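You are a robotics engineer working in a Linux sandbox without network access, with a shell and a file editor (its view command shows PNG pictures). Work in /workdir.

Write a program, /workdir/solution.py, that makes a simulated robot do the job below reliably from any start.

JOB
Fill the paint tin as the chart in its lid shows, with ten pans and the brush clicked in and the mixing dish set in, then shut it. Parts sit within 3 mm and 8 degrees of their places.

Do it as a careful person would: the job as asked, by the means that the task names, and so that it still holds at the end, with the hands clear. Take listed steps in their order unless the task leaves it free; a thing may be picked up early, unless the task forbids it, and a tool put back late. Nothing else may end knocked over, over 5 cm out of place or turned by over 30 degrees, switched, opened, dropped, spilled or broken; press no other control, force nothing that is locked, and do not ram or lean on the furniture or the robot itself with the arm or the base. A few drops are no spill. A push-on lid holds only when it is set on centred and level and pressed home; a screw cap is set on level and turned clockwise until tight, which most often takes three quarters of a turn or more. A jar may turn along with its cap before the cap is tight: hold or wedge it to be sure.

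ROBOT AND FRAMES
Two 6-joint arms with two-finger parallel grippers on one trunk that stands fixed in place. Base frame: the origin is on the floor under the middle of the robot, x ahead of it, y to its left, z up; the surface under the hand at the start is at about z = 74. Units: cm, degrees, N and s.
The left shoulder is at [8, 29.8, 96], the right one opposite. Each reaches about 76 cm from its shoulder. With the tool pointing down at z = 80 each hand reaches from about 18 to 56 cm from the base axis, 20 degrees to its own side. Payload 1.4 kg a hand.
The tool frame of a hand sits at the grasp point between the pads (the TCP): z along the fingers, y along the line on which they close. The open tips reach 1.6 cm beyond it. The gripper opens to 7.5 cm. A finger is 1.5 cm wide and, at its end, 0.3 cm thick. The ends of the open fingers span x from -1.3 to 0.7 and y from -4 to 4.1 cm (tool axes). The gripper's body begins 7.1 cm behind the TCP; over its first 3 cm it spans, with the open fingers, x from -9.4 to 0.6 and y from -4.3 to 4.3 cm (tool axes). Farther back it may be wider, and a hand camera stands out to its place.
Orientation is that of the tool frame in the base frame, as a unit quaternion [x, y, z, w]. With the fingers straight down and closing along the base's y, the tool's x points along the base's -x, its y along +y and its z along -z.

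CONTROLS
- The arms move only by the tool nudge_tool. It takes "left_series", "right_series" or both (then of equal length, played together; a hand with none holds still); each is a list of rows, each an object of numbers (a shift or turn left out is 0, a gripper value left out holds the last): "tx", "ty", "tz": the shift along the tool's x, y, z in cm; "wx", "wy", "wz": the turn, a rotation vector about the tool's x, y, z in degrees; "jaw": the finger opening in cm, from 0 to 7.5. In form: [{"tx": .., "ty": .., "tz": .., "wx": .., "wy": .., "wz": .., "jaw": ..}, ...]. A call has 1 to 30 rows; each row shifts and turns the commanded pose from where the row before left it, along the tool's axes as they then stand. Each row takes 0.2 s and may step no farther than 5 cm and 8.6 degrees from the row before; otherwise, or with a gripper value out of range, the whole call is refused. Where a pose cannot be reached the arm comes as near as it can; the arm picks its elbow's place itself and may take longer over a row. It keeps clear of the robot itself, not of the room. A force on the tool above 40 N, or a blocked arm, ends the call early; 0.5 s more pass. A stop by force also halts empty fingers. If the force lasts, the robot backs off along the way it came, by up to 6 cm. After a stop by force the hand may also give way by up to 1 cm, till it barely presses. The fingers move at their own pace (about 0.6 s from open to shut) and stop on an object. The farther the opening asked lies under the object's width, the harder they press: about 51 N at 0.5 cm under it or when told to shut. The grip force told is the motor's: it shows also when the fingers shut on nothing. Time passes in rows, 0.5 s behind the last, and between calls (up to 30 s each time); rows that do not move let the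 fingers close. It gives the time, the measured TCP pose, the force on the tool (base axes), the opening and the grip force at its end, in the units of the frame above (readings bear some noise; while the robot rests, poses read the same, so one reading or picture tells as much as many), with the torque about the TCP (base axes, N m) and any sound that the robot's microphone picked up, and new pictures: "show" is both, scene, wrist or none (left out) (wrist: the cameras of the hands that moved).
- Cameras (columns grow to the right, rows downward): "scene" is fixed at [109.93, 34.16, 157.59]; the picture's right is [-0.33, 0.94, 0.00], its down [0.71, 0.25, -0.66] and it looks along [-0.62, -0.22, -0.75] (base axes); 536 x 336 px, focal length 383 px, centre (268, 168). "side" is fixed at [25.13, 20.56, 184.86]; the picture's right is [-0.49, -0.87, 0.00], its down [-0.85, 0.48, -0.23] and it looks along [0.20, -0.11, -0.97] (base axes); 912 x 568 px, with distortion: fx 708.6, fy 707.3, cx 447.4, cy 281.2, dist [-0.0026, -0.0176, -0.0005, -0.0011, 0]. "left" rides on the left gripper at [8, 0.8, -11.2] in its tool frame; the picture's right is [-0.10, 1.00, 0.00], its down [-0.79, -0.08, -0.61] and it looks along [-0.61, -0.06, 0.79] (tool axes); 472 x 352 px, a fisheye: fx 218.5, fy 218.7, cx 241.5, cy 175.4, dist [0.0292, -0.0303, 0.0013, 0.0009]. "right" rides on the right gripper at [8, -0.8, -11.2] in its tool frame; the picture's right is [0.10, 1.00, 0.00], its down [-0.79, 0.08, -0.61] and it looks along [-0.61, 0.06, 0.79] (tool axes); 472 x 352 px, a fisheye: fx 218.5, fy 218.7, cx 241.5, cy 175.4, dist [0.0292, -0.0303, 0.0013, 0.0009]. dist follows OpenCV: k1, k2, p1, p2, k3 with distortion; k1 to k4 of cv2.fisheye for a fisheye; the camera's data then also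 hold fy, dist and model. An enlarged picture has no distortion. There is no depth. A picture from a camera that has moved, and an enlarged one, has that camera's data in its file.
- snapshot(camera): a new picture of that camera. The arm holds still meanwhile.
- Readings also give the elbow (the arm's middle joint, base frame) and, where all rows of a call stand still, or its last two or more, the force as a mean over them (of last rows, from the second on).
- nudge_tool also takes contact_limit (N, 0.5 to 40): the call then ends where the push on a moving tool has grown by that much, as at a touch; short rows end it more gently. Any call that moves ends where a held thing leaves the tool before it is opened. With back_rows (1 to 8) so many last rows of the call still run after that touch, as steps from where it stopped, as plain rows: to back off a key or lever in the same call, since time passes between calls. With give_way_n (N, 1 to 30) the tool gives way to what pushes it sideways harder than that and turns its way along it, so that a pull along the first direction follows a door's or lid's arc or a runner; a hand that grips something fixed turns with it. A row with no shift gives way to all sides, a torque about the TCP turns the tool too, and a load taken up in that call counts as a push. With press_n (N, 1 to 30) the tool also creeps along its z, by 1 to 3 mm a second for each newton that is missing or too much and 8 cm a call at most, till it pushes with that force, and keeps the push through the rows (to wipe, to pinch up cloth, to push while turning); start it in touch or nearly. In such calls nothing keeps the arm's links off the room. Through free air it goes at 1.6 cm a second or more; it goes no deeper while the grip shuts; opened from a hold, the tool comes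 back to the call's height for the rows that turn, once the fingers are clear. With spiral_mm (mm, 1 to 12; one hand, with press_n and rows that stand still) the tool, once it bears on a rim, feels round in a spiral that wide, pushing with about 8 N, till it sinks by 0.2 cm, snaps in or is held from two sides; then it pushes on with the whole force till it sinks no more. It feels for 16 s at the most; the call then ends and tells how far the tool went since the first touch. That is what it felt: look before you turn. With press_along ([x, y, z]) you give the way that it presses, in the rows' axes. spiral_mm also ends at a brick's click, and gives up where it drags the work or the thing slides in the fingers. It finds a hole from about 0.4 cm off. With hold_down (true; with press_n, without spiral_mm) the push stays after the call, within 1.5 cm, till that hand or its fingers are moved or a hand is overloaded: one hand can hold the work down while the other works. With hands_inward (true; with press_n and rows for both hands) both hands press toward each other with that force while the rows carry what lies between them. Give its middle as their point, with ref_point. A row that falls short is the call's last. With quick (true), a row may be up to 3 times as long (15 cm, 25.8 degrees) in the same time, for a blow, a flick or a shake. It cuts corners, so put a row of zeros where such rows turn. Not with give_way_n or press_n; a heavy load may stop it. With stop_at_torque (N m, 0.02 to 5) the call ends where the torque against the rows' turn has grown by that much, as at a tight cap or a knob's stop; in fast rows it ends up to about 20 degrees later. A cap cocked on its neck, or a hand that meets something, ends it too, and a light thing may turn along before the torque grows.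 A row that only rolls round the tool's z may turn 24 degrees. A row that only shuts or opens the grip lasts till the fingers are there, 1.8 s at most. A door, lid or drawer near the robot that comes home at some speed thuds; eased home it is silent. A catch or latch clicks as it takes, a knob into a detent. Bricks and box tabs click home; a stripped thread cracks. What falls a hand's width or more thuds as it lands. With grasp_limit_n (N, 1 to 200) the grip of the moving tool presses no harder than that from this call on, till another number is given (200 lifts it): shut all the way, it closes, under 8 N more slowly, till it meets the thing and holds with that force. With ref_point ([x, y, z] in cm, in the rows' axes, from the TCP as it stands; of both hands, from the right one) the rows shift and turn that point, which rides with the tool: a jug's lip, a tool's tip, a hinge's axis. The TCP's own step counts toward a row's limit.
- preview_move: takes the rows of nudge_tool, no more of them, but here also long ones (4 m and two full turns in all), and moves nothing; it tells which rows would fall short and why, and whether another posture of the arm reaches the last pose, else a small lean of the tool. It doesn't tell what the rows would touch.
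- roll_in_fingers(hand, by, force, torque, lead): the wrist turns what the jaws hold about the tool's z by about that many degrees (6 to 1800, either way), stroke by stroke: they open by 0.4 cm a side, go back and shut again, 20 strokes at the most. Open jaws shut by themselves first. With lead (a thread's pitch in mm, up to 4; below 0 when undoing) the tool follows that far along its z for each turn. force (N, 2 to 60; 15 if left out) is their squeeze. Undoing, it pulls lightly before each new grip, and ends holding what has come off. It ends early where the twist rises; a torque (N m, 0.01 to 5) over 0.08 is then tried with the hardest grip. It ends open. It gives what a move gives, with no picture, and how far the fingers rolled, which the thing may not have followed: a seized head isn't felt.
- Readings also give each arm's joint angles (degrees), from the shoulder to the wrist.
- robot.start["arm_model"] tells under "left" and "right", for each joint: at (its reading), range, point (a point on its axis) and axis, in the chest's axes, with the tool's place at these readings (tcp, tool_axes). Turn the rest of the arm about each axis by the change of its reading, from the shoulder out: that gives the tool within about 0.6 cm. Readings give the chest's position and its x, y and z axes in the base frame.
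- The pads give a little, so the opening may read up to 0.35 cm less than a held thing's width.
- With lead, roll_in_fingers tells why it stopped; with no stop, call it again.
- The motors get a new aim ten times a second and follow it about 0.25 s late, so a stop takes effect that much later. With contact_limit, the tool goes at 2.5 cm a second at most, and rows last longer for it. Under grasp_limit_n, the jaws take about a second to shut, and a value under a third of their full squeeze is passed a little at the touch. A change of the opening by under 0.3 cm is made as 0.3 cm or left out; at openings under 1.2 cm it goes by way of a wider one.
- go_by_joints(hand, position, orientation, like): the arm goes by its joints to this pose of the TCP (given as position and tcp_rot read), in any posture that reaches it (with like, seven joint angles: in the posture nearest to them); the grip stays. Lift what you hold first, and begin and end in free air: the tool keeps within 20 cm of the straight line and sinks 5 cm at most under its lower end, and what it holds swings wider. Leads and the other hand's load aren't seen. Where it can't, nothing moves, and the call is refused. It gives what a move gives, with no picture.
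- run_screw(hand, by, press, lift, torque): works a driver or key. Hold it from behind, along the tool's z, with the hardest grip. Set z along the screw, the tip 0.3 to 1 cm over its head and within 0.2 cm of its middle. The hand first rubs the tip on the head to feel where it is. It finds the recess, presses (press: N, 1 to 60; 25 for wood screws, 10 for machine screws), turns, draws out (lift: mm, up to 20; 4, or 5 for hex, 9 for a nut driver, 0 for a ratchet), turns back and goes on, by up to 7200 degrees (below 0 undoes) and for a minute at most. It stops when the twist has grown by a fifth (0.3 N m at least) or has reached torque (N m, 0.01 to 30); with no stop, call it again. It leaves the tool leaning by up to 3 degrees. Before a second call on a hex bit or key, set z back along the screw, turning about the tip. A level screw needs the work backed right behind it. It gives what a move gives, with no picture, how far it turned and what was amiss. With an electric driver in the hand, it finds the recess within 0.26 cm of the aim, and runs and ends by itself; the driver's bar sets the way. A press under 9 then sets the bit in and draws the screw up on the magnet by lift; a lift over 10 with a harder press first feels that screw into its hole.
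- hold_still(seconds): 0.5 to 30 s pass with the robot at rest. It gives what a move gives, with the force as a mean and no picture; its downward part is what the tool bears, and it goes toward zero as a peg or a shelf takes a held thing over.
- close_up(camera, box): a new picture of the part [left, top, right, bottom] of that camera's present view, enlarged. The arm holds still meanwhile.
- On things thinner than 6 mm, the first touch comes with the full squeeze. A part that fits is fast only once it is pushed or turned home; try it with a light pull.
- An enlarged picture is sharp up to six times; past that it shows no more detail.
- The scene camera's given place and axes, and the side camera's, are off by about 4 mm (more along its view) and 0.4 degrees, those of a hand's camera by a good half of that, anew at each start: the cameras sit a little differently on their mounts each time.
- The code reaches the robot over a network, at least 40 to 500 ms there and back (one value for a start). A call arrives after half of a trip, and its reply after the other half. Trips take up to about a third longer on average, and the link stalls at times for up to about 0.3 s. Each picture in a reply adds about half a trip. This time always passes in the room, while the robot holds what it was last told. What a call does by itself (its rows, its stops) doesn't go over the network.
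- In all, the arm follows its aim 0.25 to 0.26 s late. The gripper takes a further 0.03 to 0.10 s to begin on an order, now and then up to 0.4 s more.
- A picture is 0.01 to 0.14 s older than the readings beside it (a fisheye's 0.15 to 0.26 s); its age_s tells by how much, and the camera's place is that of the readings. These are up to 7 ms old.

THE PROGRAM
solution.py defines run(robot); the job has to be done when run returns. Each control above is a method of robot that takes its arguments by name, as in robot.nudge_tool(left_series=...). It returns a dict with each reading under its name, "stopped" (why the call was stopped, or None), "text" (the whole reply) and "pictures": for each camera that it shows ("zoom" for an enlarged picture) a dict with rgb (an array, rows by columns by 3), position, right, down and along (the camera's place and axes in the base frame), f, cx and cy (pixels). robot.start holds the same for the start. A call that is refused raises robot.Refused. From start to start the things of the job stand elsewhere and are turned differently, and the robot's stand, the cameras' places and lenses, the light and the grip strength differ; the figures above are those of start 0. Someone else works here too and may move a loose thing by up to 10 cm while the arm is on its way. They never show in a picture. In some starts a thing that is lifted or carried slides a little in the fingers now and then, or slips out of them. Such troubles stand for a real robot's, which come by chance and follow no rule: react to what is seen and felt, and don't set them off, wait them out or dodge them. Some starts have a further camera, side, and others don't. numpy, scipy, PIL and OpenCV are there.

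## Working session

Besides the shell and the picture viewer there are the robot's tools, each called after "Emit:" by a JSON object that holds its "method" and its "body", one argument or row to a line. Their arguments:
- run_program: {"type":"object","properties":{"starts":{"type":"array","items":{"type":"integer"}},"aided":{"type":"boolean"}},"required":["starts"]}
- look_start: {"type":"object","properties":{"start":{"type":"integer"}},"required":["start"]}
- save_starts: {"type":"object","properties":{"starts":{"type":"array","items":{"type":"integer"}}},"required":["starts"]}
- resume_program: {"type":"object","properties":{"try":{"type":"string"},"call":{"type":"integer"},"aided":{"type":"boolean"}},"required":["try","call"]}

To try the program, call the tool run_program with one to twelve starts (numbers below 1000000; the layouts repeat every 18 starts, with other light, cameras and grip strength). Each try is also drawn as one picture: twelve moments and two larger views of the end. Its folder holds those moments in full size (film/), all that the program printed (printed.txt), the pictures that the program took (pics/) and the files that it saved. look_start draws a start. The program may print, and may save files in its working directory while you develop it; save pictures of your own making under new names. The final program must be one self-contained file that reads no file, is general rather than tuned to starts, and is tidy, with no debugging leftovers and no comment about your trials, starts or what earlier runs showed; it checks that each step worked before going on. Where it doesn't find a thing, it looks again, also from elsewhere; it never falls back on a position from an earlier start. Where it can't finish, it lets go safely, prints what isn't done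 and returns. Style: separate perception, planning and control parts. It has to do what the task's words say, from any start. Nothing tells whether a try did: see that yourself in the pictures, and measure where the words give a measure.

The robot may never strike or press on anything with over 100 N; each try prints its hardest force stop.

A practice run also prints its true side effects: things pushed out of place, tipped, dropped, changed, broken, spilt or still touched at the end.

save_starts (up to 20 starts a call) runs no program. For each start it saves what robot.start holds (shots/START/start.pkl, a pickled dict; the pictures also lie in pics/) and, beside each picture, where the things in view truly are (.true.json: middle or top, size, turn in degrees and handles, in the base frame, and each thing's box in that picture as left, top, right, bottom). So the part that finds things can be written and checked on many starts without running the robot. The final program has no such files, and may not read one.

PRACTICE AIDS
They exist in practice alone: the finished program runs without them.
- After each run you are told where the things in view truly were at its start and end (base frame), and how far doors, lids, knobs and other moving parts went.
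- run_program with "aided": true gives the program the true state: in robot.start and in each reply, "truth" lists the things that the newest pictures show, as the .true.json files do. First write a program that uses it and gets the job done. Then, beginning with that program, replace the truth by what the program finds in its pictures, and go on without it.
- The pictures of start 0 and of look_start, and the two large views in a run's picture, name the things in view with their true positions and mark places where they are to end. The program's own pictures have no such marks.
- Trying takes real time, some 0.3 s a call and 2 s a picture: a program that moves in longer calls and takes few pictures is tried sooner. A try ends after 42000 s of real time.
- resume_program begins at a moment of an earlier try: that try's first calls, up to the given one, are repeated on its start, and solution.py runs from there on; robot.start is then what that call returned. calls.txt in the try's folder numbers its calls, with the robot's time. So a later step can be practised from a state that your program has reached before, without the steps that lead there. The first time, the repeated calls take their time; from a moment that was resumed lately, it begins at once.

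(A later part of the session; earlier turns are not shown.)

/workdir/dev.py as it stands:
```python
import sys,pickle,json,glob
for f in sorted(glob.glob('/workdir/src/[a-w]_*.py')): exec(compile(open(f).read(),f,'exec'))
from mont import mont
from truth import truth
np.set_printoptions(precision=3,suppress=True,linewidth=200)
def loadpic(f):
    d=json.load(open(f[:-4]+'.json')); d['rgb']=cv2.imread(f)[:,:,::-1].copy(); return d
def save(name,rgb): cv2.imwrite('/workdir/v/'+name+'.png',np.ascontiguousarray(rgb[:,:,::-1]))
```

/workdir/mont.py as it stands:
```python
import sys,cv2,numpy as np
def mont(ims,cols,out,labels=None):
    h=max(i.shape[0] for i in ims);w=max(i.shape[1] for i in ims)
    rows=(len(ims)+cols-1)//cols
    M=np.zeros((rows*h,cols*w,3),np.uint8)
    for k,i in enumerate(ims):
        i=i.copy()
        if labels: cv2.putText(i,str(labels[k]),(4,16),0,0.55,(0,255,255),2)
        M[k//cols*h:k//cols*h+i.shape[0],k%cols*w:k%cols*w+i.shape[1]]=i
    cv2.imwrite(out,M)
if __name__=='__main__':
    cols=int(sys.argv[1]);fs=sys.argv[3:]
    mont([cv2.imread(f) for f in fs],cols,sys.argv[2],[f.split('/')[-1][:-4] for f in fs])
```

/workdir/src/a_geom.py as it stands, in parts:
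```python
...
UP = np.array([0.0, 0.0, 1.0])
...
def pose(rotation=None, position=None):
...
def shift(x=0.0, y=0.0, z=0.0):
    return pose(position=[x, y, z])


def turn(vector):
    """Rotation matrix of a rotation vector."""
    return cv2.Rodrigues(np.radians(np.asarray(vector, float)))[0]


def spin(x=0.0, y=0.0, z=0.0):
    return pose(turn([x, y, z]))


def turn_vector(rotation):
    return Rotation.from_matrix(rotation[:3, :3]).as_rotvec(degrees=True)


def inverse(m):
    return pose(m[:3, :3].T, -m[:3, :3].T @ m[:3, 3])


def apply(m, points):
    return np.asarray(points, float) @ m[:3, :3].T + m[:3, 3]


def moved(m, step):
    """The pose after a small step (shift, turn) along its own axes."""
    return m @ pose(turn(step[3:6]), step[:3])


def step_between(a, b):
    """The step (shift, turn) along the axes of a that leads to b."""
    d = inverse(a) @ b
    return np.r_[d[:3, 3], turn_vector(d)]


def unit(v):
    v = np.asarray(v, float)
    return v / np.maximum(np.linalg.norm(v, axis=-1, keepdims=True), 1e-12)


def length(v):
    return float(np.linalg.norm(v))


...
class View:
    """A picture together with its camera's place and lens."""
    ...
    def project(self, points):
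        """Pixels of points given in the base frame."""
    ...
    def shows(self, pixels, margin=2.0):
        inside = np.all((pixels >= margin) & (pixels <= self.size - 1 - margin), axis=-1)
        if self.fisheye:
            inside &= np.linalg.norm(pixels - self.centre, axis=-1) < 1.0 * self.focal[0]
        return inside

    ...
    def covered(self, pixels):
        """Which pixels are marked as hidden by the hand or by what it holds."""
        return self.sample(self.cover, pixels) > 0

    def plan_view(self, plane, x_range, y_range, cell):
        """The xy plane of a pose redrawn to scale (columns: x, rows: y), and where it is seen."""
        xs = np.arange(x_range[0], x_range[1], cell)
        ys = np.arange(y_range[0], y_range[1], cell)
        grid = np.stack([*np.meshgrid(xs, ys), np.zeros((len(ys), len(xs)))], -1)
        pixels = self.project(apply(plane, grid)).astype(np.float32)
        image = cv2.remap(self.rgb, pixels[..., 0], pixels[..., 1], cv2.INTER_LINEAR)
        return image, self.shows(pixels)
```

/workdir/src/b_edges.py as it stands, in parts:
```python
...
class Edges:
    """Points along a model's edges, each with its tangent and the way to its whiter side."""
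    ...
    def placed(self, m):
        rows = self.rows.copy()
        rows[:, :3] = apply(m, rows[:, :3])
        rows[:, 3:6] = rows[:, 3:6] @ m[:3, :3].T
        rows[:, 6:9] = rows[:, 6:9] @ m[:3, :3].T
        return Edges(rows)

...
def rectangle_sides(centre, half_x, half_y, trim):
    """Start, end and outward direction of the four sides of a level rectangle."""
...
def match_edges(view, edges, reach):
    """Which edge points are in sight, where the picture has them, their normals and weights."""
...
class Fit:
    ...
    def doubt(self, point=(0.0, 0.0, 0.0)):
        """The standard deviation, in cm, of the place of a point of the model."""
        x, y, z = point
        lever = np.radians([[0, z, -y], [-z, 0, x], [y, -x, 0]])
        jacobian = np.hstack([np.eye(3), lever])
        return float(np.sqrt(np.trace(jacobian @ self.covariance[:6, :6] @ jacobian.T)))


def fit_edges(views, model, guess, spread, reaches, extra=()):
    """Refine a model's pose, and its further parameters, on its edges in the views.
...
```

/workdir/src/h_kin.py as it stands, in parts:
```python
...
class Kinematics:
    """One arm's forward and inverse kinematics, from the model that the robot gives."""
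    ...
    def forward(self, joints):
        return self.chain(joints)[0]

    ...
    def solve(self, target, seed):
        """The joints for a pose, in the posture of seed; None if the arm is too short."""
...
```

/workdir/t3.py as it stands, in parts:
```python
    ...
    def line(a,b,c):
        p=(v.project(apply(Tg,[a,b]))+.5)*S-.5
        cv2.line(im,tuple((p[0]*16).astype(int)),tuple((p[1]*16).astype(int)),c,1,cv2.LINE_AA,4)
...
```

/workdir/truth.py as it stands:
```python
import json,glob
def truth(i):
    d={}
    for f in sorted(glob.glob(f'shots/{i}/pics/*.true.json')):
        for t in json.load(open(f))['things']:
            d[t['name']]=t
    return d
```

View /workdir/v/m.png

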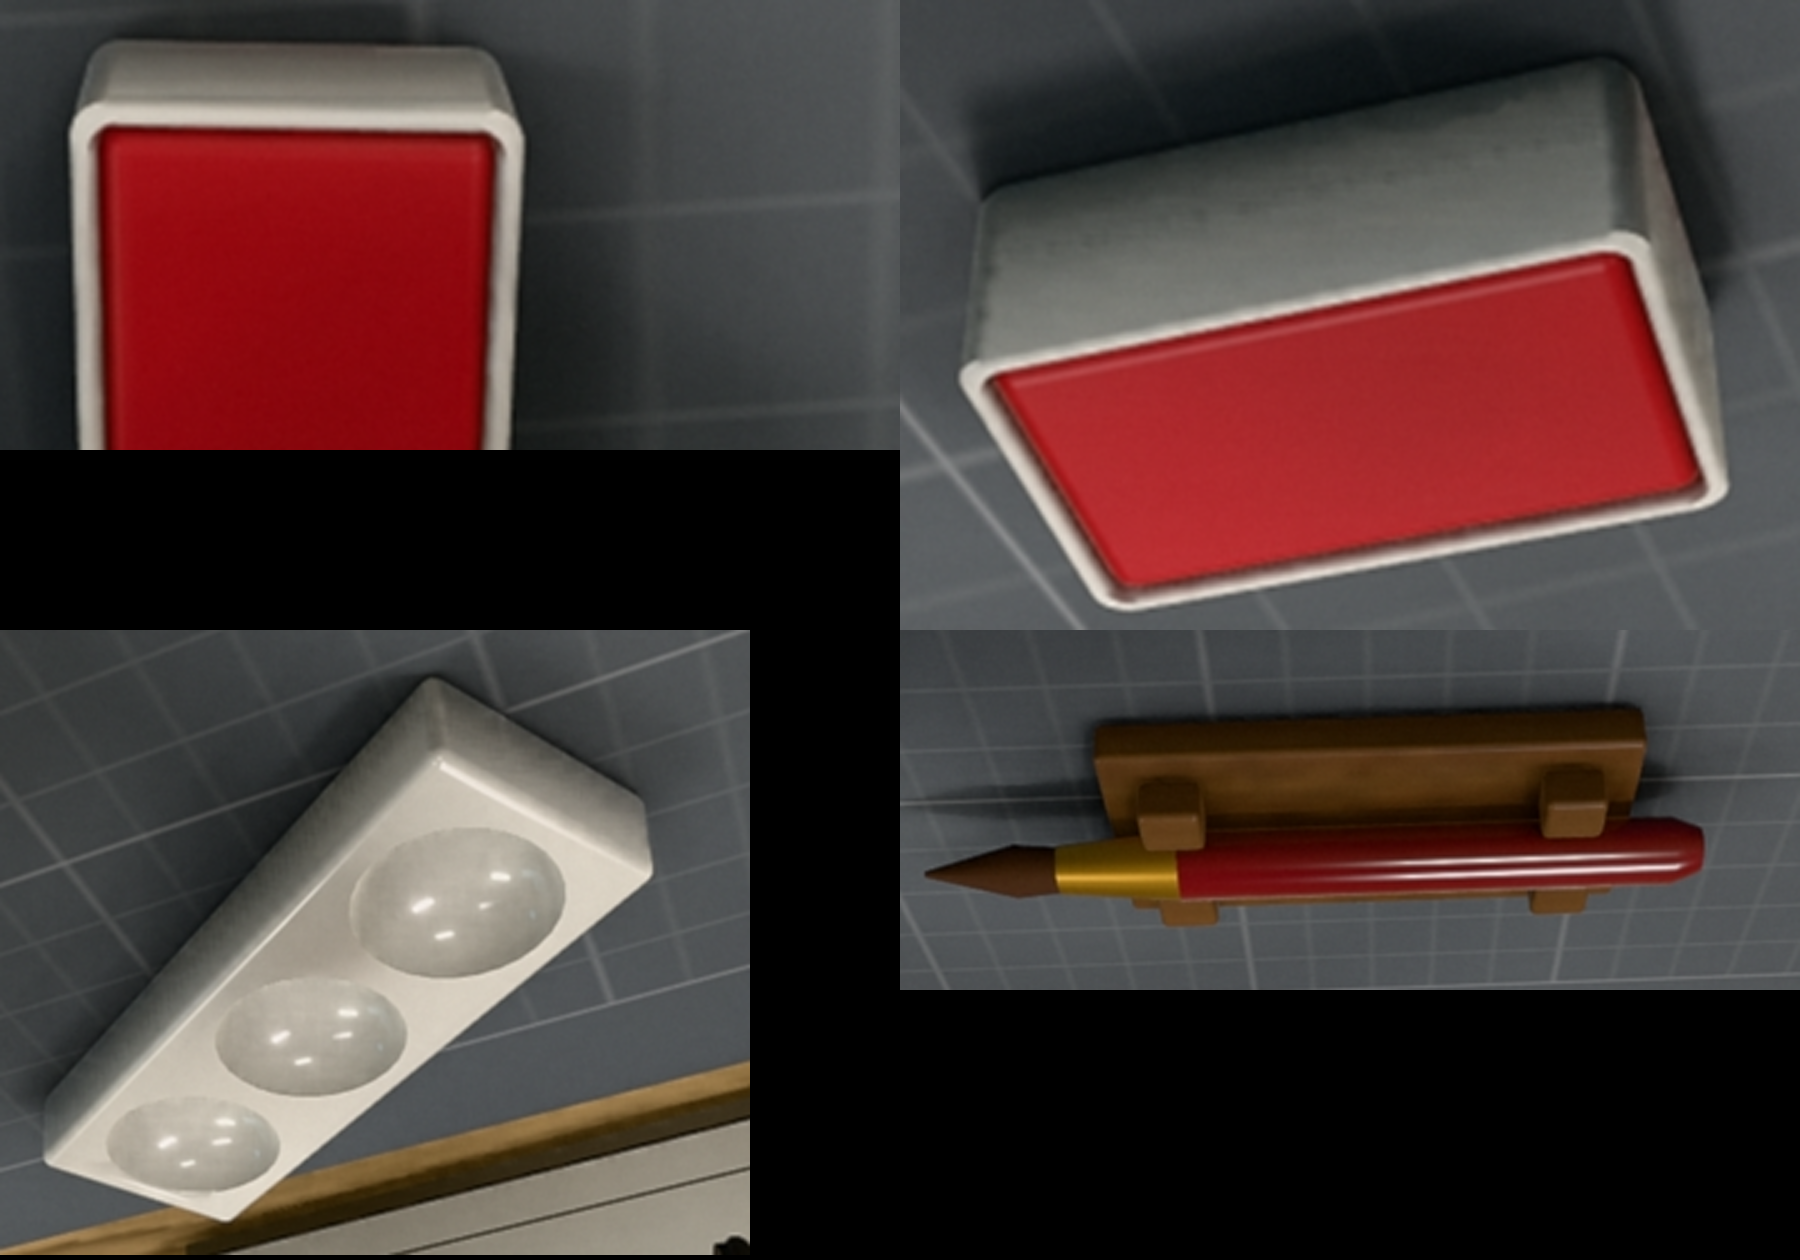

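```bash
cd /workdir && cat > src/c_shapes.py <<'E'
# =============================================================================
# Perception: the shapes of the tin, the parts and the fingers
# =============================================================================

# Tin frame: origin under the middle of its base, x toward the dish, y toward the lid.
TIN_HALF = np.array([8.9, 5.9])
TIN_FLOOR, RIB_TOP, CLIP_TOP, TIN_RIM, CHART_Z = 0.3, 0.6, 1.1, 1.3, 0.475
LID_Y = 11.81
CELLS = [(-6.8 + 2.2 * i, y) for y in (2.7, -2.7) for i in range(5)]
HINGE = shift(0, 5.9, TIN_RIM)

# Part frames: origin in the middle, y along the length, z up when seated.
PAN_HALF = np.array([0.95, 1.5, 0.5])
PAINT_HALF = np.array([0.85, 1.4])
DISH_HALF = np.array([1.5, 4.2, 0.55])
BRUSH_HALF = np.array([0.45, 5.2, 0.45])

TIP_Z = 1.6


def lid_frame(raised):
    """Carries the flat-open lid, in the tin's frame, to where it is when raised by an angle."""
    return HINGE @ spin(x=raised) @ inverse(HINGE)


def chart_edges():
    edges = Edges()
    for x, y in CELLS:
        for a, b, out in rectangle_sides([x - 0.01, LID_Y + y, CHART_Z], 0.902, 1.695, 0.25):
            edges.add(a, b, out, 5 if out[0] else 3)
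    return edges


CHART_EDGES = chart_edges()


def tray_edges(eye, centre, half_x, half_y, free_slope):
    """The border of a tray's white floor, where the tray's own wall does not hide it."""
    edges = Edges()
    for a, b, out in rectangle_sides(centre, half_x, half_y, 0.8):
        slope = (eye - a) @ out / max(eye[2] - a[2], 1e-3)
        edges.add(a, b, -out, 30 if out[0] else 44, float(slope < free_slope))
    return edges


def tin_edges(eye, extra):
    """The open tin; extra holds how far the lid is raised."""
    lid = lid_frame(extra[0])
    lid_eye = apply(inverse(lid), eye)
    chart = CHART_EDGES + tray_edges(lid_eye, [0, LID_Y, CHART_Z], 8.32, 5.313, 0.25)
    return tray_edges(eye, [0, 0, TIN_FLOOR], 8.595, 5.586, 0.05) + chart.placed(lid)


def block_edges(eye, half, rounding, count):
    """The outline of a white block against darker surroundings."""
    edges = Edges()
    facing = np.where(np.abs(eye) > half, np.sign(eye), 0.0)
    for axis in range(3):
        a, b = (axis + 1) % 3, (axis + 2) % 3
        for sign_a, sign_b in itertools.product((-1, 1), repeat=2):
            if (facing[a] == sign_a) == (facing[b] == sign_b):
                continue
            corner, run = np.zeros(3), np.zeros(3)
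            corner[a], corner[b] = sign_a * half[a], sign_b * half[b]
            run[axis] = half[axis] - 0.25
            sight = corner - eye
            out = unit(np.cross(sight, run))
            out *= np.sign(out @ corner)
            radius = rounding[axis] if axis == 2 or corner[2] < 0 else rounding[3]
            corner[[a, b]] -= radius * np.array([sign_a, sign_b])
            corner += radius * out
            edges.add(corner - run, corner + run, -out, max(3, round(count * half[axis])))
    return edges


def pan_edges(eye, extra=()):
    """A pan: its outline, and the bright rim round the paint."""
    edges = block_edges(eye, PAN_HALF, (0.03, 0.03, 0.14, 0.0), 10)
    if eye[2] > PAN_HALF[2]:
        top = [0, 0, PAN_HALF[2]]
        for a, b, out in rectangle_sides(top, *PAINT_HALF, 0.2):
            edges.add(a, b, out, 18 if out[0] else 11)
        for a, b, out in rectangle_sides(top, *PAN_HALF[:2], 0.25):
            if (eye - a) @ out > 0:
                edges.add(a, b, -out, 12 if out[0] else 8, 0.5)
    return edges


def finger_edges(jaw, eye):
    """The outline of the two fingertips in the tool's frame."""
    edges = Edges()
    for side in (-1, 1):
        def outer(up):
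            return [0.6, side * (jaw / 2 + 0.271 + 0.178 * up), TIP_Z - up]

        def inner(x, up):
            return [x, side * (jaw / 2 + 0.015 + 0.016 * up), TIP_Z - up]

        edges.add(outer(0.3), outer(1.8), [0, side, 0], 12)
        edges.add([0.6, side * (jaw / 2 + 0.03), 1.467], [0.6, side * (jaw / 2 + 0.1), 1.467], UP, 2, 3)
        if jaw / 2 - side * eye[1] > 0.6:
            edges.add(inner(-1.002, 0.3), inner(-2.943, 3.0), [0, -side, 0], 14)
            edges.add(inner(0.4, 0.0), inner(-0.55, 0.0), [0, -side, 0], 5)
    return edges


def finger_section(side, jaw, up):
    """The corners of a finger's cross-section, so far above its tip, in the tool's frame."""
    thickness = 0.28 + 0.18 * min(up, 2.8) + 0.55 * max(up - 2.8, 0.0)
    return [[x, side * (jaw / 2 + y), TIP_Z - up]
            for x in (0.62, -0.75 - 0.75 * up) for y in (0.0, thickness)]


def box_corners(half):
    return np.array(list(itertools.product((-1, 1), repeat=3))) * half


def cover_solid(view, corners, margin):
    """Mark in a view the pixels that a convex solid hides, with a margin in cm."""
    pairs = np.array(list(itertools.combinations(corners, 2)))
    points = np.concatenate([pairs[:, 0] * t + pairs[:, 1] * (1 - t) for t in np.linspace(0, 1, 5)])
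    hull = cv2.convexHull(np.clip(view.project(points), -4000, 4000).astype(np.int32))
    width = margin * view.focal[0] / length(np.mean(corners, 0) - view.position)
    cv2.fillConvexPoly(view.cover, hull, 1)
    cv2.polylines(view.cover, [hull], True, 1, max(1, int(2 * width)))


def cover_hand(view, tool, jaw, margin):
    """Mark in a hand camera's view what the hand itself hides."""
    for side in (-1, 1):
        for low, high in ((0.0, 2.8), (2.8, 8.7)):
            corners = finger_section(side, jaw, low) + finger_section(side, jaw, high)
            cover_solid(view, apply(tool, corners), margin)
    cover_solid(view, apply(tool @ shift(-4.4, 0, -8.5), box_corners([5.2, 5.6, 1.5])), margin)

E
cat > src/d_find.py <<'E'
# =============================================================================
# Perception: finding the tin
# =============================================================================


def tin_template(cell):
    """How white the open tin is from above, about its hinge, with zero mean."""
    x, y = np.meshgrid(np.arange(-9.0, 9.01, cell), np.arange(-12.0, 12.01, cell) + 5.9)
    white = np.zeros(x.shape, np.float32)
    white[(np.abs(x) < 8.45) & (np.abs(y) < 5.45)] = 0.8
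    white[(np.abs(x) < 8.3) & (np.abs(y - LID_Y) < 5.3)] = 1.0
    for cell_x, cell_y in CELLS:
        white[(np.abs(x - cell_x) < 0.9) & (np.abs(y - LID_Y - cell_y) < 1.7)] = 0.1
    white -= ndimage.gaussian_filter(white, 1.5 / cell, mode="constant", cval=0.35)
    return white - white.mean()


def search_tin(view, guess, span, turns, cell):
    """The pose near the guess, within a span and by one of the turns, that looks most like the tin."""
    template = tin_template(cell)
    best, best_pose = -np.inf, guess
    for angle in turns:
        hinge = guess @ shift(y=5.9) @ spin(z=angle)
        x_range, y_range = (-9.0 - span, 9.01 + span), (-12.0 - span, 12.01 + span)
        image, seen = view.plan_view(hinge @ shift(z=0.5), x_range, y_range, cell)
        white, seen = image.min(axis=2).astype(np.float32), seen.astype(np.float32)
        blurred = [cv2.GaussianBlur(a, (0, 0), 1.5 / cell) for a in (white * seen, seen)]
        detail = (white - blurred[0] / (blurred[1] + 1e-3)) * seen
        _, score, _, spot = cv2.minMaxLoc(cv2.matchTemplate(detail, template, cv2.TM_CCORR))
        if score > best:
            best, best_pose = score, hinge @ shift(spot[0] * cell - span, spot[1] * cell - span - 5.9)
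    return best_pose


def fit_tin(views, guess, raised=0.0, reaches=(0.6, 0.45, 0.3, 0.2, 0.12, 0.1)):
    return fit_edges(views, tin_edges, guess, [2, 2, 2, 6, 6, 6, 2], reaches, [raised])


# =============================================================================
# Perception: finding the parts
# =============================================================================


def paint_outlines(view, near, within):
    """Corners of four-sided patches, as large as a pan's paint, that a white rim encloses."""
    scale = view.focal[0] / length(near - view.position)
    white = cv2.GaussianBlur(view.rgb.min(axis=2), (0, 0), 0.8)
    found = []
    for level in np.linspace(0.35, 0.9, 8) * np.percentile(white, 99.5):
        contours, _ = cv2.findContours((white < level).astype(np.uint8), cv2.RETR_LIST,
                                       cv2.CHAIN_APPROX_SIMPLE)
        for contour in contours:
            area = -cv2.contourArea(contour, oriented=True)
            if not 1.0 < area / scale ** 2 < 7.5:
                continue
            hull = cv2.convexHull(contour)
            if area < 0.9 * cv2.contourArea(hull) or len(hull) < 4:
                continue
            corners = cv2.approxPolyN(hull, 4).reshape(-1, 2).astype(np.float32)
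            middle = corners.mean(0)
            if (area > 0.9 * cv2.contourArea(corners)
                    and length(middle - view.project(near)) < within * scale
                    and all(length(middle - c.mean(0)) > 0.3 * scale for c in found)):
                found.append(corners)
    return found


def poses_from_outline(view, corners):
    """The poses of a pan that put its paint's corners at these pixels, best first."""
    rays = view.rays(corners) @ view.pose[:3, :3]
    flat = rays[:, :2] / rays[:, 2:]
    if cv2.contourArea(flat.astype(np.float32), oriented=True) > 0:
        flat = flat[::-1]
    model = np.array([[1, 1, 0], [-1, 1, 0], [-1, -1, 0], [1, -1, 0]]) * np.r_[PAINT_HALF, 0]
    options = []
    for first in (0, 1):
        _, turns, shifts, errors = cv2.solvePnPGeneric(model, np.roll(flat, first, 0), np.eye(3), None,
                                                       flags=cv2.SOLVEPNP_IPPE)
        for r, t, error in zip(turns, shifts, errors):
            m = view.pose @ pose(cv2.Rodrigues(r)[0], t.ravel()) @ shift(z=-PAN_HALF[2])
            options.append((float(error[0]), m))
    return [m for _, m in sorted(options, key=lambda option: option[0])]


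def fit_pan(view, guess, reaches=(0.12, 0.08, 0.05, 0.04, 0.03)):
    return fit_edges([view], pan_edges, guess, [1, 1, 1, 15, 15, 15], reaches)


def find_pans(view, near, within):
    """Fits of the pans whose paint shows near a point."""
    fits = []
    for corners in paint_outlines(view, near, within):
        options = [fit_pan(view, m) for m in poses_from_outline(view, corners)
                   if abs(length(m[:3, 3] - view.position) / length(near - view.position) - 1) < 0.3]
        if options:
            fits.append(max(options, key=lambda fit: fit.share))
    return [fit for fit in fits if fit.share > 0.55]

E
python3 - <<'E'
s=open('/workdir/src/a_geom.py').read()
s=s.replace("        return image, self.shows(pixels)\n","        return image, self.shows(pixels) & ~self.covered(pixels)\n")
open('/workdir/src/a_geom.py','w').write(s)
E
cat >> dev.py <<'E'
def meas(r,h): return pose(Rotation.from_quat(r[h+'_tcp_rot']).as_matrix(),r[h+'_position'])
def draw(v,edges,S=2,im=None,col=(255,0,0),rad=16):
    if im is None: im=cv2.resize(v.rgb,None,fx=S,fy=S,interpolation=cv2.INTER_CUBIC)
    px=v.project(edges.points); ok=v.shows(px)&~v.covered(px)&(edges.rows[:,9]>0)
    for p in (px[ok]+.5)*S-.5: cv2.circle(im,tuple((p*16).astype(int)),rad,col,-1,cv2.LINE_AA,4)
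    return im
def drawfit(v,model,f,**k): return draw(v,model(apply(inverse(f.pose),v.position),f.extra).placed(f.pose),**k)
E
cat > t6.py <<'E'
from dev import *
import time
L=pickle.load(open('runs/004_start0/log.pkl','rb'))
ims=[]
for i,p in ((20,[46.6,38.3,75.3]),(22,[46.6,38.3,75.3]),(24,[50.1,48.4,75.3])):
    v=View(L[i]['pic']);t=time.time()
    for f in find_pans(v,np.array(p),3):
        print(f.pose[:3,3],turn_vector(f.pose),f.pose[:3,2],f.share,f.count,f.doubt(),time.time()-t)
        e=pan_edges(apply(inverse(f.pose),v.position)).placed(f.pose)
        seen,spots,n,w=match_edges(v,e,3)
        r=np.sum((spots-v.project(e.points[seen]))*n,1)
        key=np.round(e.rows[seen,3:],2); 
        idx=np.r_[0,np.where(np.abs(np.diff(key,axis=0)).sum(1)>0)[0]+1,len(r)]
        print([round(float(np.median(r[a:b])),2) for a,b in zip(idx,idx[1:])])
        ims.append(drawfit(v,pan_edges,f,col=(0,255,0))[160:760,160:760,::-1])
Tt=pose(turn([0,0,58]),[43.9,14.4,74.8])
for i in (0,6,9):
    v=View(L[i]['pic']);t=time.time()
    cover_hand(v,meas(L[i]['read'],'left'),7.5,.4)
    f=fit_tin([v],search_tin(v,Tt,3,range(-6,7,3),.2))
    print(step_between(Tt,f.pose),f.extra,f.share,f.count,f.doubt(),time.time()-t)
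    im=drawfit(v,tin_edges,f,S=1.3); im[cv2.resize(v.cover,im.shape[1::-1])>0,1]+=40
    ims.append(im[:,:600,::-1])
mont(ims,3,'v/m.png')
E
python3 t6.py
```

```text
[46.78  38.334 75.156] [-1.188  0.92  81.943] [-0.001  0.024  1.   ] 0.746031746031746 94 0.02332201911813501 0.047974348068237305
[0.13, -1.01, 0.16, 0.16, 1.94, 2.12, 0.15, 0.16, 0.38, 0.03, 1.97]
[-0.198 -0.216 -0.081  0.136  1.47  -3.798] [0.] 1.0 219 0.01862099357134035 0.04409670829772949
[ 0.05   0.081 -0.037  0.072  1.431 -3.263] [0.522] 1.0 412 0.014199181910792556 0.0446019172668457
[ 0.048  0.211 -0.113  1.959  0.651 -3.489] [0.041] 1.0 294 0.019360270581370978 0.042066097259521484
```

View /workdir/v/m.png

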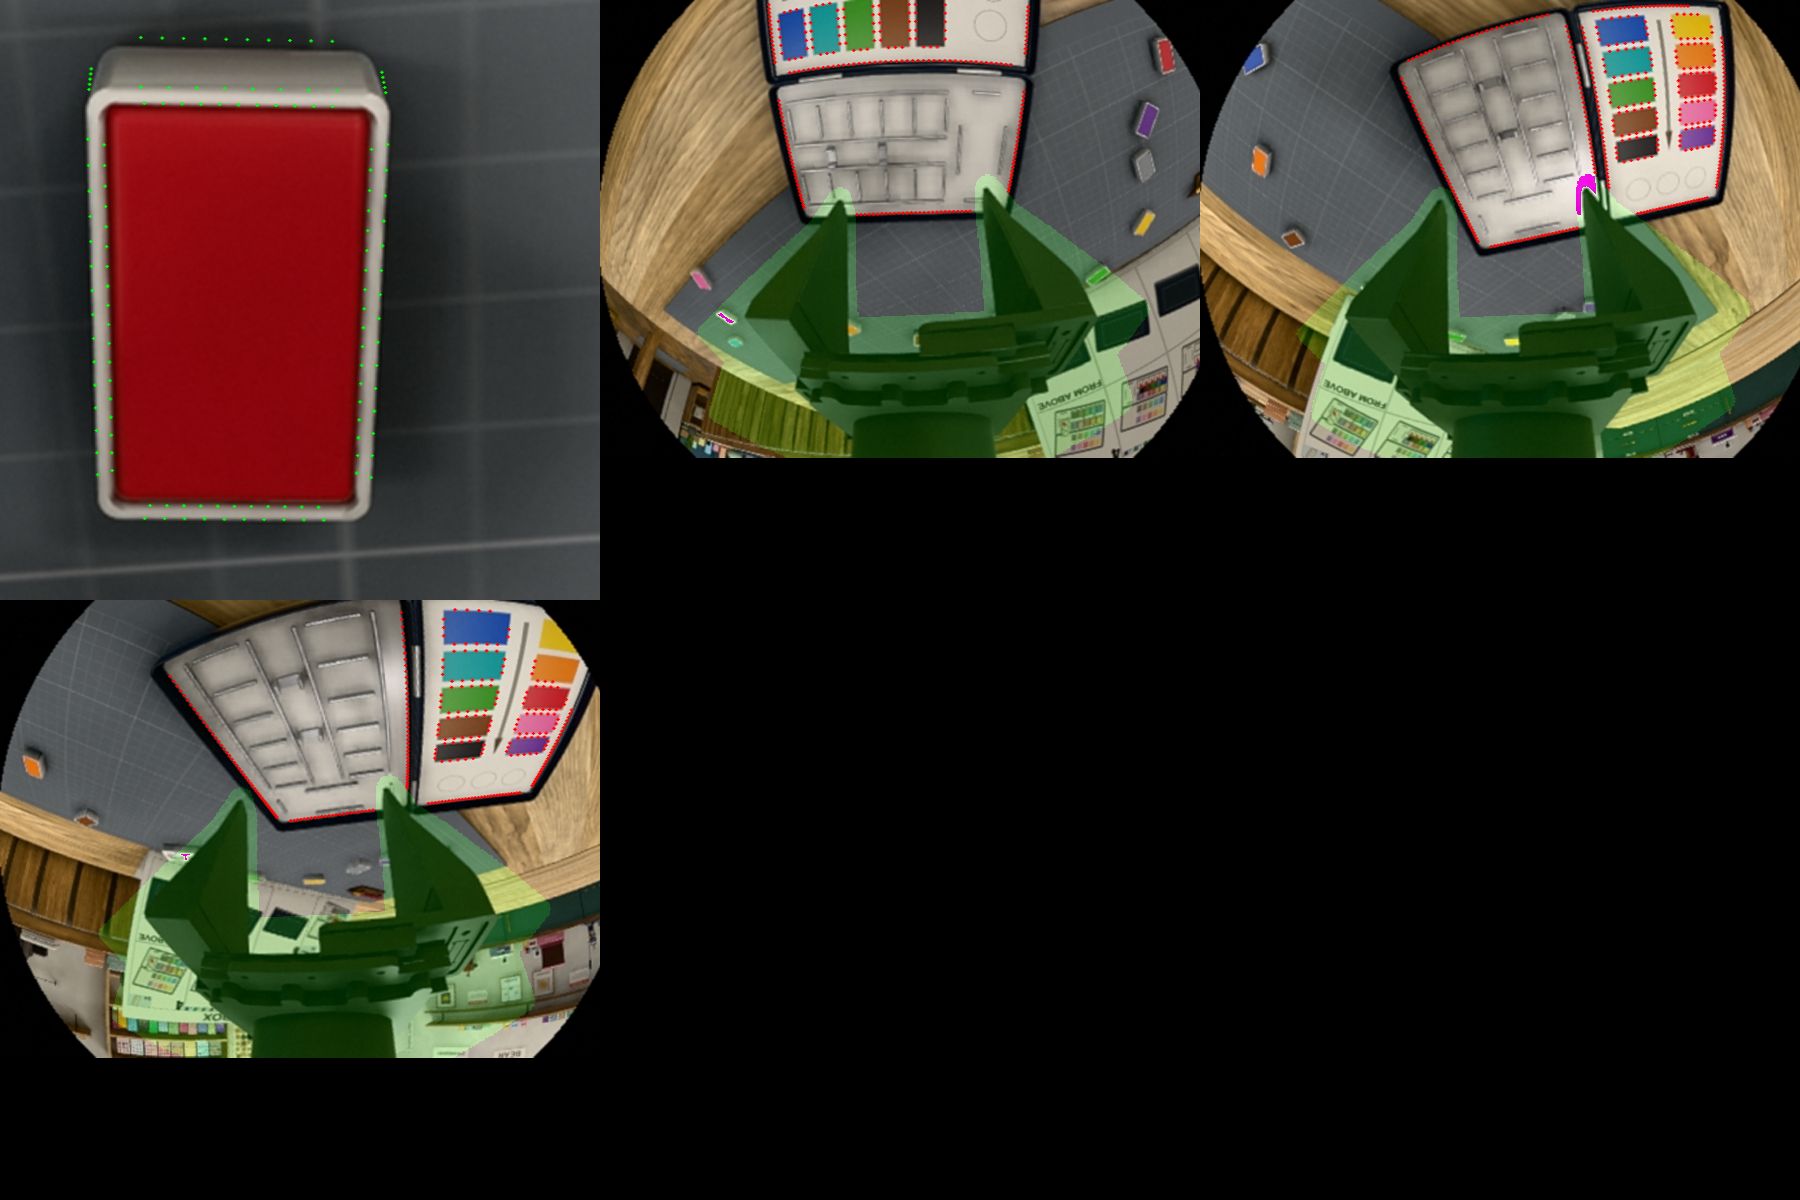

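```bash
cd /workdir && python3 - <<'E'
s=open('/workdir/src/c_shapes.py').read()
a=s.index('def block_edges'); b=s.index('def pan_edges')
s=s[:a]+'''def block_edges(eye, half, taper, radii, density):
    """The outline of a white block against darker surroundings.

    The block narrows downward by taper a side; radii round its bottom, upright and top edges.
    """
    def corner(signs):
        inset = taper * (signs[2] < 0)
        return np.array(signs) * (half - [inset, inset, 0])

    def normal(axis, sign):
        return unit(np.eye(3)[axis] * sign - UP * (taper / half[2] / 2 if axis < 2 else 0))

    edges = Edges()
    for axis in range(3):
        a, b = (axis + 1) % 3, (axis + 2) % 3
        for sign_a, sign_b in itertools.product((-1, 1), repeat=2):
            signs = np.ones(3)
            signs[a], signs[b] = sign_a, sign_b
            start, end = corner(signs - 2 * np.eye(3)[axis]), corner(signs)
            middle, faces = (start + end) / 2, (normal(a, sign_a), normal(b, sign_b))
            if ((eye - middle) @ faces[0] > 0) == ((eye - middle) @ faces[1] > 0):
                continue
            run = (end - start) / 2 - 0.25 * unit(end - start)
            out = unit(np.cross(middle - eye, run))
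            out *= np.sign(out @ middle)
            middle += radii[1 if axis == 2 else 1 + int(signs[2])] * (out - faces[0] - faces[1])
            edges.add(middle - run, middle + run, -out, max(3, round(density * half[axis])))
    return edges


'''+s[b:]
s=s.replace("block_edges(eye, PAN_HALF, (0.03, 0.03, 0.14, 0.0), 10)","block_edges(eye, PAN_HALF, PP[0], (0.0, PP[1], 0.0), 10)")
s=s.replace("rectangle_sides(top, *PAINT_HALF, 0.2)","rectangle_sides(top, *(PAINT_HALF+PP[2]), 0.2)")
s=s.replace("def pan_edges","PP=[0.09,0.14,0.0]\ndef pan_edges")
open('/workdir/src/c_shapes.py','w').write(s)
E
cat > t6.py <<'E'
import dev
from dev import *
import time
L=pickle.load(open('runs/004_start0/log.pkl','rb'))
ims=[]
for i,p in ((20,[46.6,38.3,75.3]),(22,[46.6,38.3,75.3]),(24,[50.1,48.4,75.3])):
    v=View(L[i]['pic']);t=time.time()
    o=paint_outlines(v,np.array(p),3); print(len(o))
    for c in o:
      for m in poses_from_outline(v,c):
        f=fit_pan(v,m); print('   ',length(m[:3,3]-v.position),f.pose[:3,2],f.share)
    for f in find_pans(v,np.array(p),3):
        print(f.pose[:3,3],turn_vector(f.pose),f.pose[:3,2],f.share,f.count,f.doubt(),time.time()-t)
        e=pan_edges(apply(inverse(f.pose),v.position)).placed(f.pose)
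        seen,spots,n,w=match_edges(v,e,3)
        r=np.sum((spots-v.project(e.points[seen]))*n,1)
        key=np.round(e.rows[seen,3:],2); 
        idx=np.r_[0,np.where(np.abs(np.diff(key,axis=0)).sum(1)>0)[0]+1,len(r)]
        print([round(float(np.median(r[a:b])),2) for a,b in zip(idx,idx[1:])])
        def md(eye,x):
            dev.PP[:]=x; return pan_edges(eye)
        old=list(dev.PP)
        try:
            g=fit_edges([v],md,f.pose,[1,1,1,15,15,15,.1,.1,.1],[.08,.05,.04,.03],old); print(g.extra,g.share,np.sqrt(np.diag(g.covariance))[6:])
        except Exception as ex: print(ex)
        dev.PP[:]=old
E
python3 t6.py
```

```text
2
    27.784445734631113 [0.249 0.045 0.967] 0.5
    27.742967170262144 [-0.955  0.093  0.281] 0.46153846153846156
    16.83084298087781 [ 0.696 -0.005  0.718] 0.23809523809523808
    16.73762083230649 [-0.964  0.07  -0.256] 0.23684210526315788
    16.7845588961166 [0.011 0.03  1.   ] 0.8333333333333334
    16.72680952886211 [-0.742  0.181  0.645] 0.6159420289855072
    11.056781225355532 [-0.292 -0.874  0.389] 0.31746031746031744
    11.050474327600387 [-0.076  0.932  0.355] 0.3888888888888889
[46.748 38.337 75.218] [-0.966  1.708 81.866] [0.011 0.03  1.   ] 0.8333333333333334 105 0.018066525896607812 0.15580010414123535
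[-0.03, -0.38, 0.42, 0.5, -2.06, -2.23, -0.01, 0.35, 0.05, 0.01, 2.04]
[0.066 0.074 0.006] 0.9365079365079365 [0.005 0.011 0.002]
2
    16.41675050523009 [ 0.047 -0.016  0.999] 0.5
    16.299084945261672 [-0.317 -0.921 -0.225] 0.38461538461538464
    10.22122882659882 [0.049 0.411 0.91 ] 0.47619047619047616
    9.999721977531472 [-0.219 -0.752 -0.622] 0.3695652173913043
    11.42912481595253 [-0.333 -0.86  -0.386] 0.3409090909090909
    11.581532295301376 [ 0.516 -0.622  0.589] 0.1935483870967742
    11.406269584477847 [-0.938 -0.342 -0.057] 0.23711340206185566
    10.239625139282394 [-0.086  0.119  0.989] 0.297029702970297
1
    16.83225528395154 [-0.003 -0.027  1.   ] 0.6594202898550725
    16.75091641343129 [-0.925 -0.337 -0.176] 0.43478260869565216
    11.255904998926892 [0.216 0.384 0.898] 0.463768115942029
    11.158281086468842 [-0.636 -0.535 -0.555] 0.3968253968253968
[50.269 48.652 75.182] [ 1.385 -0.846 51.168] [-0.003 -0.027  1.   ] 0.6594202898550725 91 0.02109081882616561 0.09017419815063477
[0.03, 0.15, 0.07, 0.93, -0.28, -1.44, 0.09, 1.42, 0.22, 0.22, 1.65, 1.55]
[0.073 0.054 0.025] 0.9782608695652174 [0.006 0.017 0.003]
```

```bash
cd /workdir && python3 - <<'E'
s=open('/workdir/src/c_shapes.py').read()
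a=s.index('PP=[0.09'); b=s.index('def finger_edges')
s=s[:a]+'''PP=dict(taper=0.07,r=0.06,near=0.015,far=0.015,farz=0.0,outn=0.0,h=0.5,rb=0.0,rt=0.0)
def pan_edges(eye, extra=()):
    """A pan: its outline, and the bright rim round the paint."""
    edges = block_edges(eye, np.array([.95,1.5,PP['h']]), PP['taper'], (PP['rb'], PP['r'], PP['rt']), 10)
    if eye[2] > PAN_HALF[2]:
        top = [0, 0, PP['h']]
        for a, b, out in rectangle_sides(top, *PAINT_HALF, 0.2):
            d = out*PP['near'] if (eye - a) @ out > 0 else out*PP['far']+UP*PP['farz']
            edges.add(a+d, b+d, out, 18 if out[0] else 11)
        for a, b, out in rectangle_sides(top, *PAN_HALF[:2], 0.25):
            if (eye - a) @ out > 1.0:
                edges.add(a+out*PP['outn'], b+out*PP['outn'], -out, 12 if out[0] else 8, 0.5)
    return edges


'''+s[b:]
open('/workdir/src/c_shapes.py','w').write(s)
E
cat > calib.py <<'E'
from dev import *
def calibrate(items,model,PP,keys,reaches,sig=.05,verbose=True):
    """items: [view,pose]"""
    for reach in reaches:
        M=[]
        for v,T in items:
            eye=apply(inverse(T),v.position); e=model(eye,())
            seen,spots,n,w=match_edges(v,e.placed(T),max(1.5,reach*v.focal[0]/length(eye)))
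            dr=[]
            for k in keys:
                PP[k]+=1e-5; dr.append((model(eye,()).points[seen]-e.points[seen])/1e-5); PP[k]-=1e-5
            M.append((v,T,e.points[seen],np.array(dr),spots,n,w))
        nk=len(keys);N=nk+6*len(items); x=np.zeros(N)
        Js=[];rs=[];ws=[]
        for i,(v,T,pts,dr,spots,n,w) in enumerate(M):
            f=lambda a:np.sum((v.project(apply(moved(T,a[nk:]),pts+np.tensordot(a[:nk],dr,1)))-spots)*n,1)
            r0=f(np.zeros(nk+6)); J=np.zeros((len(r0),N))
            for j,e in enumerate(np.eye(nk+6)): J[:,j if j<nk else j+6*i]=(f(e*1e-4)-r0)/1e-4
            Js.append(J);rs.append(r0);ws.append(w)
        J=np.vstack(Js);r0=np.concatenate(rs);w0=np.concatenate(ws)
        for s in (2,1,.7,.5,.5):
            w=w0/(1+((r0+J@x)/s)**2)
            H=J.T@(J*w[:,None])+np.diag([(.3/sig)**2]*nk+[1e-3]*(N-nk)); x=-np.linalg.solve(H,J.T@(w*r0))
        for j,k in enumerate(keys): PP[k]+=x[j]
        for i,it in enumerate(items): it[1]=moved(it[1],x[nk+6*i:][:6])
    r=(r0+J@x)[w0>.3]
    print({k:round(float(v),3) for k,v in PP.items()},'res',np.percentile(abs(r),[50,75,90]))
E
cat > t6.py <<'E'
import dev
from calib import *
L=pickle.load(open('runs/004_start0/log.pkl','rb'))
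items=[]
for i,p in ((20,[46.6,38.3,75.3]),(22,[46.6,38.3,75.3]),(24,[50.1,48.4,75.3])):
    v=View(L[i]['pic'])
    for f in find_pans(v,np.array(p),3): items.append([v,f.pose]);print(f.share)
calibrate(items,pan_edges,dev.PP,['taper','r','near','far','farz','outn','rb','rt'],[.08,.06,.05,.04,.03,.03])
for v,T in items: print(T[:3,3],T[:3,2],fit_pan(v,T).share)
E
python3 t6.py
```

```text
0.9365079365079365
0.7753623188405797
0.9637681159420289
{'taper': 0.034, 'r': 0.149, 'near': 0.019, 'far': 0.004, 'farz': 0.008, 'outn': -0.009, 'h': 0.5, 'rb': 0.099, 'rt': 0.02} res [0.106 0.18  0.289]
[46.798 38.333 75.135] [0.006 0.021 1.   ] 0.9841269841269841
[46.359 38.342 75.092] [ 0.039 -0.005  0.999] 1.0
[50.27  48.639 75.189] [ 0.008 -0.017  1.   ] 1.0
```

```bash
cd /workdir && sed -i 's/^PP=dict.*/PP=dict(taper=0.034,r=0.149,near=0.019,far=0.004,farz=0.008,outn=-0.009,h=0.5,rb=0.1,rt=0.02)/' src/c_shapes.py && cat > src/m_arm.py <<'E'
# =============================================================================
# Control: one arm
# =============================================================================

DOWN = np.diag([-1.0, 1.0, -1.0])
ROW_SHIFT, ROW_TURN, CALL_ROWS = 4.5, 8.0, 30


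def hand_turn(yaw, tilt=0.0):
    """The tool pointing down, turned about the vertical, its tips swung away from its camera."""
    return turn([0, 0, yaw]) @ turn([0, -tilt, 0]) @ DOWN


def line_between(a, b, shift_step, turn_step=ROW_TURN):
    """Poses from a (left out) to b, on a straight line."""
    run, swing = b[:3, 3] - a[:3, 3], turn_vector(a[:3, :3].T @ b[:3, :3])
    count = max(1, int(np.ceil(max(length(run) / shift_step, length(swing) / turn_step))))
    return [pose(a[:3, :3] @ turn(swing * t), a[:3, 3] + run * t)
            for t in np.arange(1, count + 1) / count]


class Arm:
    """Moves one arm through absolute poses and keeps its newest readings."""

    def __init__(self, robot, hand):
        self.robot, self.hand = robot, hand
        self.kin = Kinematics(robot.start, hand)
        self.note(robot.start)
        self.command = self.tool.copy()
        self.mount = None

    def note(self, reply):
        hand = self.hand
        self.reply = reply
        self.tool = pose(Rotation.from_quat(reply[hand + "_tcp_rot"]).as_matrix(), reply[hand + "_position"])
        read = np.array(reply[hand + "_joint angles"])[MOVING_JOINTS]
        solved = self.kin.solve(self.tool, read)
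        self.joints = read if solved is None else solved
        self.jaw = reply[hand + "_grip_width"]
        self.force = np.array(reply[hand + "_contact_force"])

    def play(self, poses, jaw=None, **options):
        """Command the poses, a row each. False if the robot stopped early."""
        rows, last = [], self.command
        for target in poses:
            for m in line_between(last, target, ROW_SHIFT):
                row = dict(zip(("tx", "ty", "tz", "wx", "wy", "wz"), map(float, step_between(last, m))))
                rows.append(row if jaw is None else {**row, "jaw": float(jaw)})
                last = m
        for first in range(0, len(rows), CALL_ROWS):
            series = {self.hand + "_series": rows[first:first + CALL_ROWS]}
            self.note(self.robot.nudge_tool(**series, **options))
            if self.reply["stopped"]:
                self.command = self.tool.copy()
                return False
        self.command = last
        return True

    def glide(self, target, step=3.5, rest=0, **options):
        return self.play(line_between(self.command, target, step) + [target] * rest, **options)

    def play_joints(self, path, **options):
        return self.play([self.kin.forward(joints) for joints in path], **options)

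    def resync(self):
        """Make the commanded pose known exactly, by naming it outright."""
        self.note(self.robot.go_by_joints(hand=self.hand, position=self.tool[:3, 3].tolist(),
                                          orientation=Rotation.from_matrix(self.tool[:3, :3]).as_quat().tolist()))

E
cat > build.py <<'E'
import glob,sys
s=''.join(open(f).read().rstrip('\n')+'\n\n\n' for f in sorted(glob.glob('/workdir/src/[a-w]_*.py')))
for f in sys.argv[1:]: s+=open(f).read()+'\n'
open('/workdir/solution.py','w').write(s.rstrip('\n')+'\n')
E
cat > src/x1.py <<'E'
import pickle,time
np.set_printoptions(precision=2, suppress=True, linewidth=200)
LOG=[]
def dump(): pickle.dump(LOG,open('log.pkl','wb'))
def slim(r): return {k:v for k,v in r.items() if k not in('pictures','arm_model')}
E
cat > e.py <<'E'
def run(robot):
    a=Arm(robot,'left')
    a.glide(pose(hand_turn(20,5),[46,26,84]),jaw=0,rest=2)
    T0=a.tool.copy()
    print(a.command[:3,3],a.tool[:3,3])
    a.resync(); print(a.reply['text'][:300]); a.command=T0
    q0=a.kin.solve(T0,a.joints)
    def rec(tag,qc): LOG.append((tag,qc.copy(),a.joints.copy(),slim(a.reply)))
    for j in range(6):
        amp=2.0 if j!=0 else 1.2
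        seq=list(np.arange(0,amp+.01,amp/10))+list(np.arange(amp,-amp-.01,-amp/10))+list(np.arange(-amp,.01,amp/10))
        for d in seq:
            q=q0.copy();q[j]+=d
            a.play_joints([q]);rec(('j',j),q)
    a.glide(pose(hand_turn(20,5),[46,26,77.5]),rest=2)
    for z in np.r_[np.arange(77,70,-.5),np.arange(70,78,.5)]:
        ok=a.glide(pose(hand_turn(20,5),[46,26,z]),rest=3); rec('press',a.kin.solve(a.command,a.joints))
        if not ok or a.force[2]>33: break
    a.glide(pose(hand_turn(20,5),[46,26,84]),rest=3)
    dump()
E
python3 build.py src/x1.py e.py
```

```text
(no output)
```

Emit:
{"method": "run_program", "body": {
  "starts": [9]
}}

```text
start 9: the program ran to its end; ended at 346 s after 292 calls; force stops 0; side effects: none; picture: runs/006_start9/film.png
truly, at the start (base frame, cm): paint tin middle [52.9, 8.9, 75.4], turned 91.0 degrees; mixing dish middle [39.7, 35.2, 75.3], turned 6.0 degrees; yellow paint pan middle [64.1, 15.9, 75.3], turned -16.0 degrees; orange paint pan middle [60.0, -9.3, 75.3], turned 17.0 degrees; red paint pan middle [51.3, 40.2, 75.3], turned -154.0 degrees; pink paint pan middle [42.1, -5.8, 75.3], turned 121.0 degrees; purple paint pan middle [53.2, 45.4, 75.3], turned 10.0 degrees; blue paint pan middle [42.6, -20.1, 75.3], turned -93.0 degrees; teal paint pan middle [59.7, -28.4, 75.3], turned 67.0 degrees; green paint pan middle [58.3, 20.8, 75.3], turned 96.0 degrees; brown paint pan middle [62.5, -22.9, 75.3], turned 54.0 degrees; black paint pan middle [66.3, 32.8, 75.3], turned -140.0 degrees; pocket brush middle [62.7, 41.8, 75.8], turned -89.0 degrees; white paint pan middle [48.3, -23.4, 75.3], turned -90.0 degrees; paint tin lid middle [41.1, 8.7, 75.4], turned to 180.0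 degrees (shut 0.0, open 180.0); grey paint pan middle [54.8, 29.8, 75.3], turned -79.0 degrees
truly, at the end (base frame, cm): paint tin middle [52.9, 8.9, 75.4], turned 91.0 degrees; mixing dish middle [39.7, 35.2, 75.3], turned 6.0 degrees; yellow paint pan middle [64.2, 15.9, 75.3], turned -16.0 degrees; orange paint pan middle [60.0, -9.3, 75.3], turned 17.0 degrees; red paint pan middle [51.3, 40.2, 75.3], turned -154.0 degrees; pink paint pan middle [42.1, -5.8, 75.3], turned 121.0 degrees; purple paint pan middle [53.2, 45.4, 75.3], turned 10.0 degrees; blue paint pan middle [42.6, -20.1, 75.3], turned -93.0 degrees; teal paint pan middle [59.8, -28.4, 75.3], turned 67.0 degrees; green paint pan middle [58.3, 20.8, 75.3], turned 96.0 degrees; brown paint pan middle [62.6, -22.9, 75.3], turned 54.0 degrees; black paint pan middle [66.4, 32.8, 75.3], turned -140.0 degrees; pocket brush middle [62.7, 41.8, 75.8], turned -89.0 degrees; grey paint pan middle [54.8, 29.8, 75.3], turned -79.0 degrees; paint tin lid middle [41.1, 8.7, 75.4], turned to 180.0 degrees (shut 0.0, open 180.0); grey work mat middle [55.1, 6.5, 74.4], turned -89.0 degrees
truly, parts that move: paint tin lid turns from 0 (shut) to 180 (open) degrees: 180 at the start, 180 to 180 on the way, 180 at the end
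[46. 26. 84.] [45.63 25.63 84.27]
clock: 3.7
left_position: [45.62, 25.55, 84.27]
left_tcp_rot: [-0.161, 0.986, 0.004, 0.039]
left_contact_force: [-0.6, 0.0, 1.0]
left_moment: [0.01, 0.0, 0.02]
left_grip_width: 0.0
left_gripper_force: 42.0
left_joint angles: [4.6, 38.0, 0.0, 84.8, 53.0, 91.5, 23.1]
left_elbow: [24.19, 28.48, 116.81]
```

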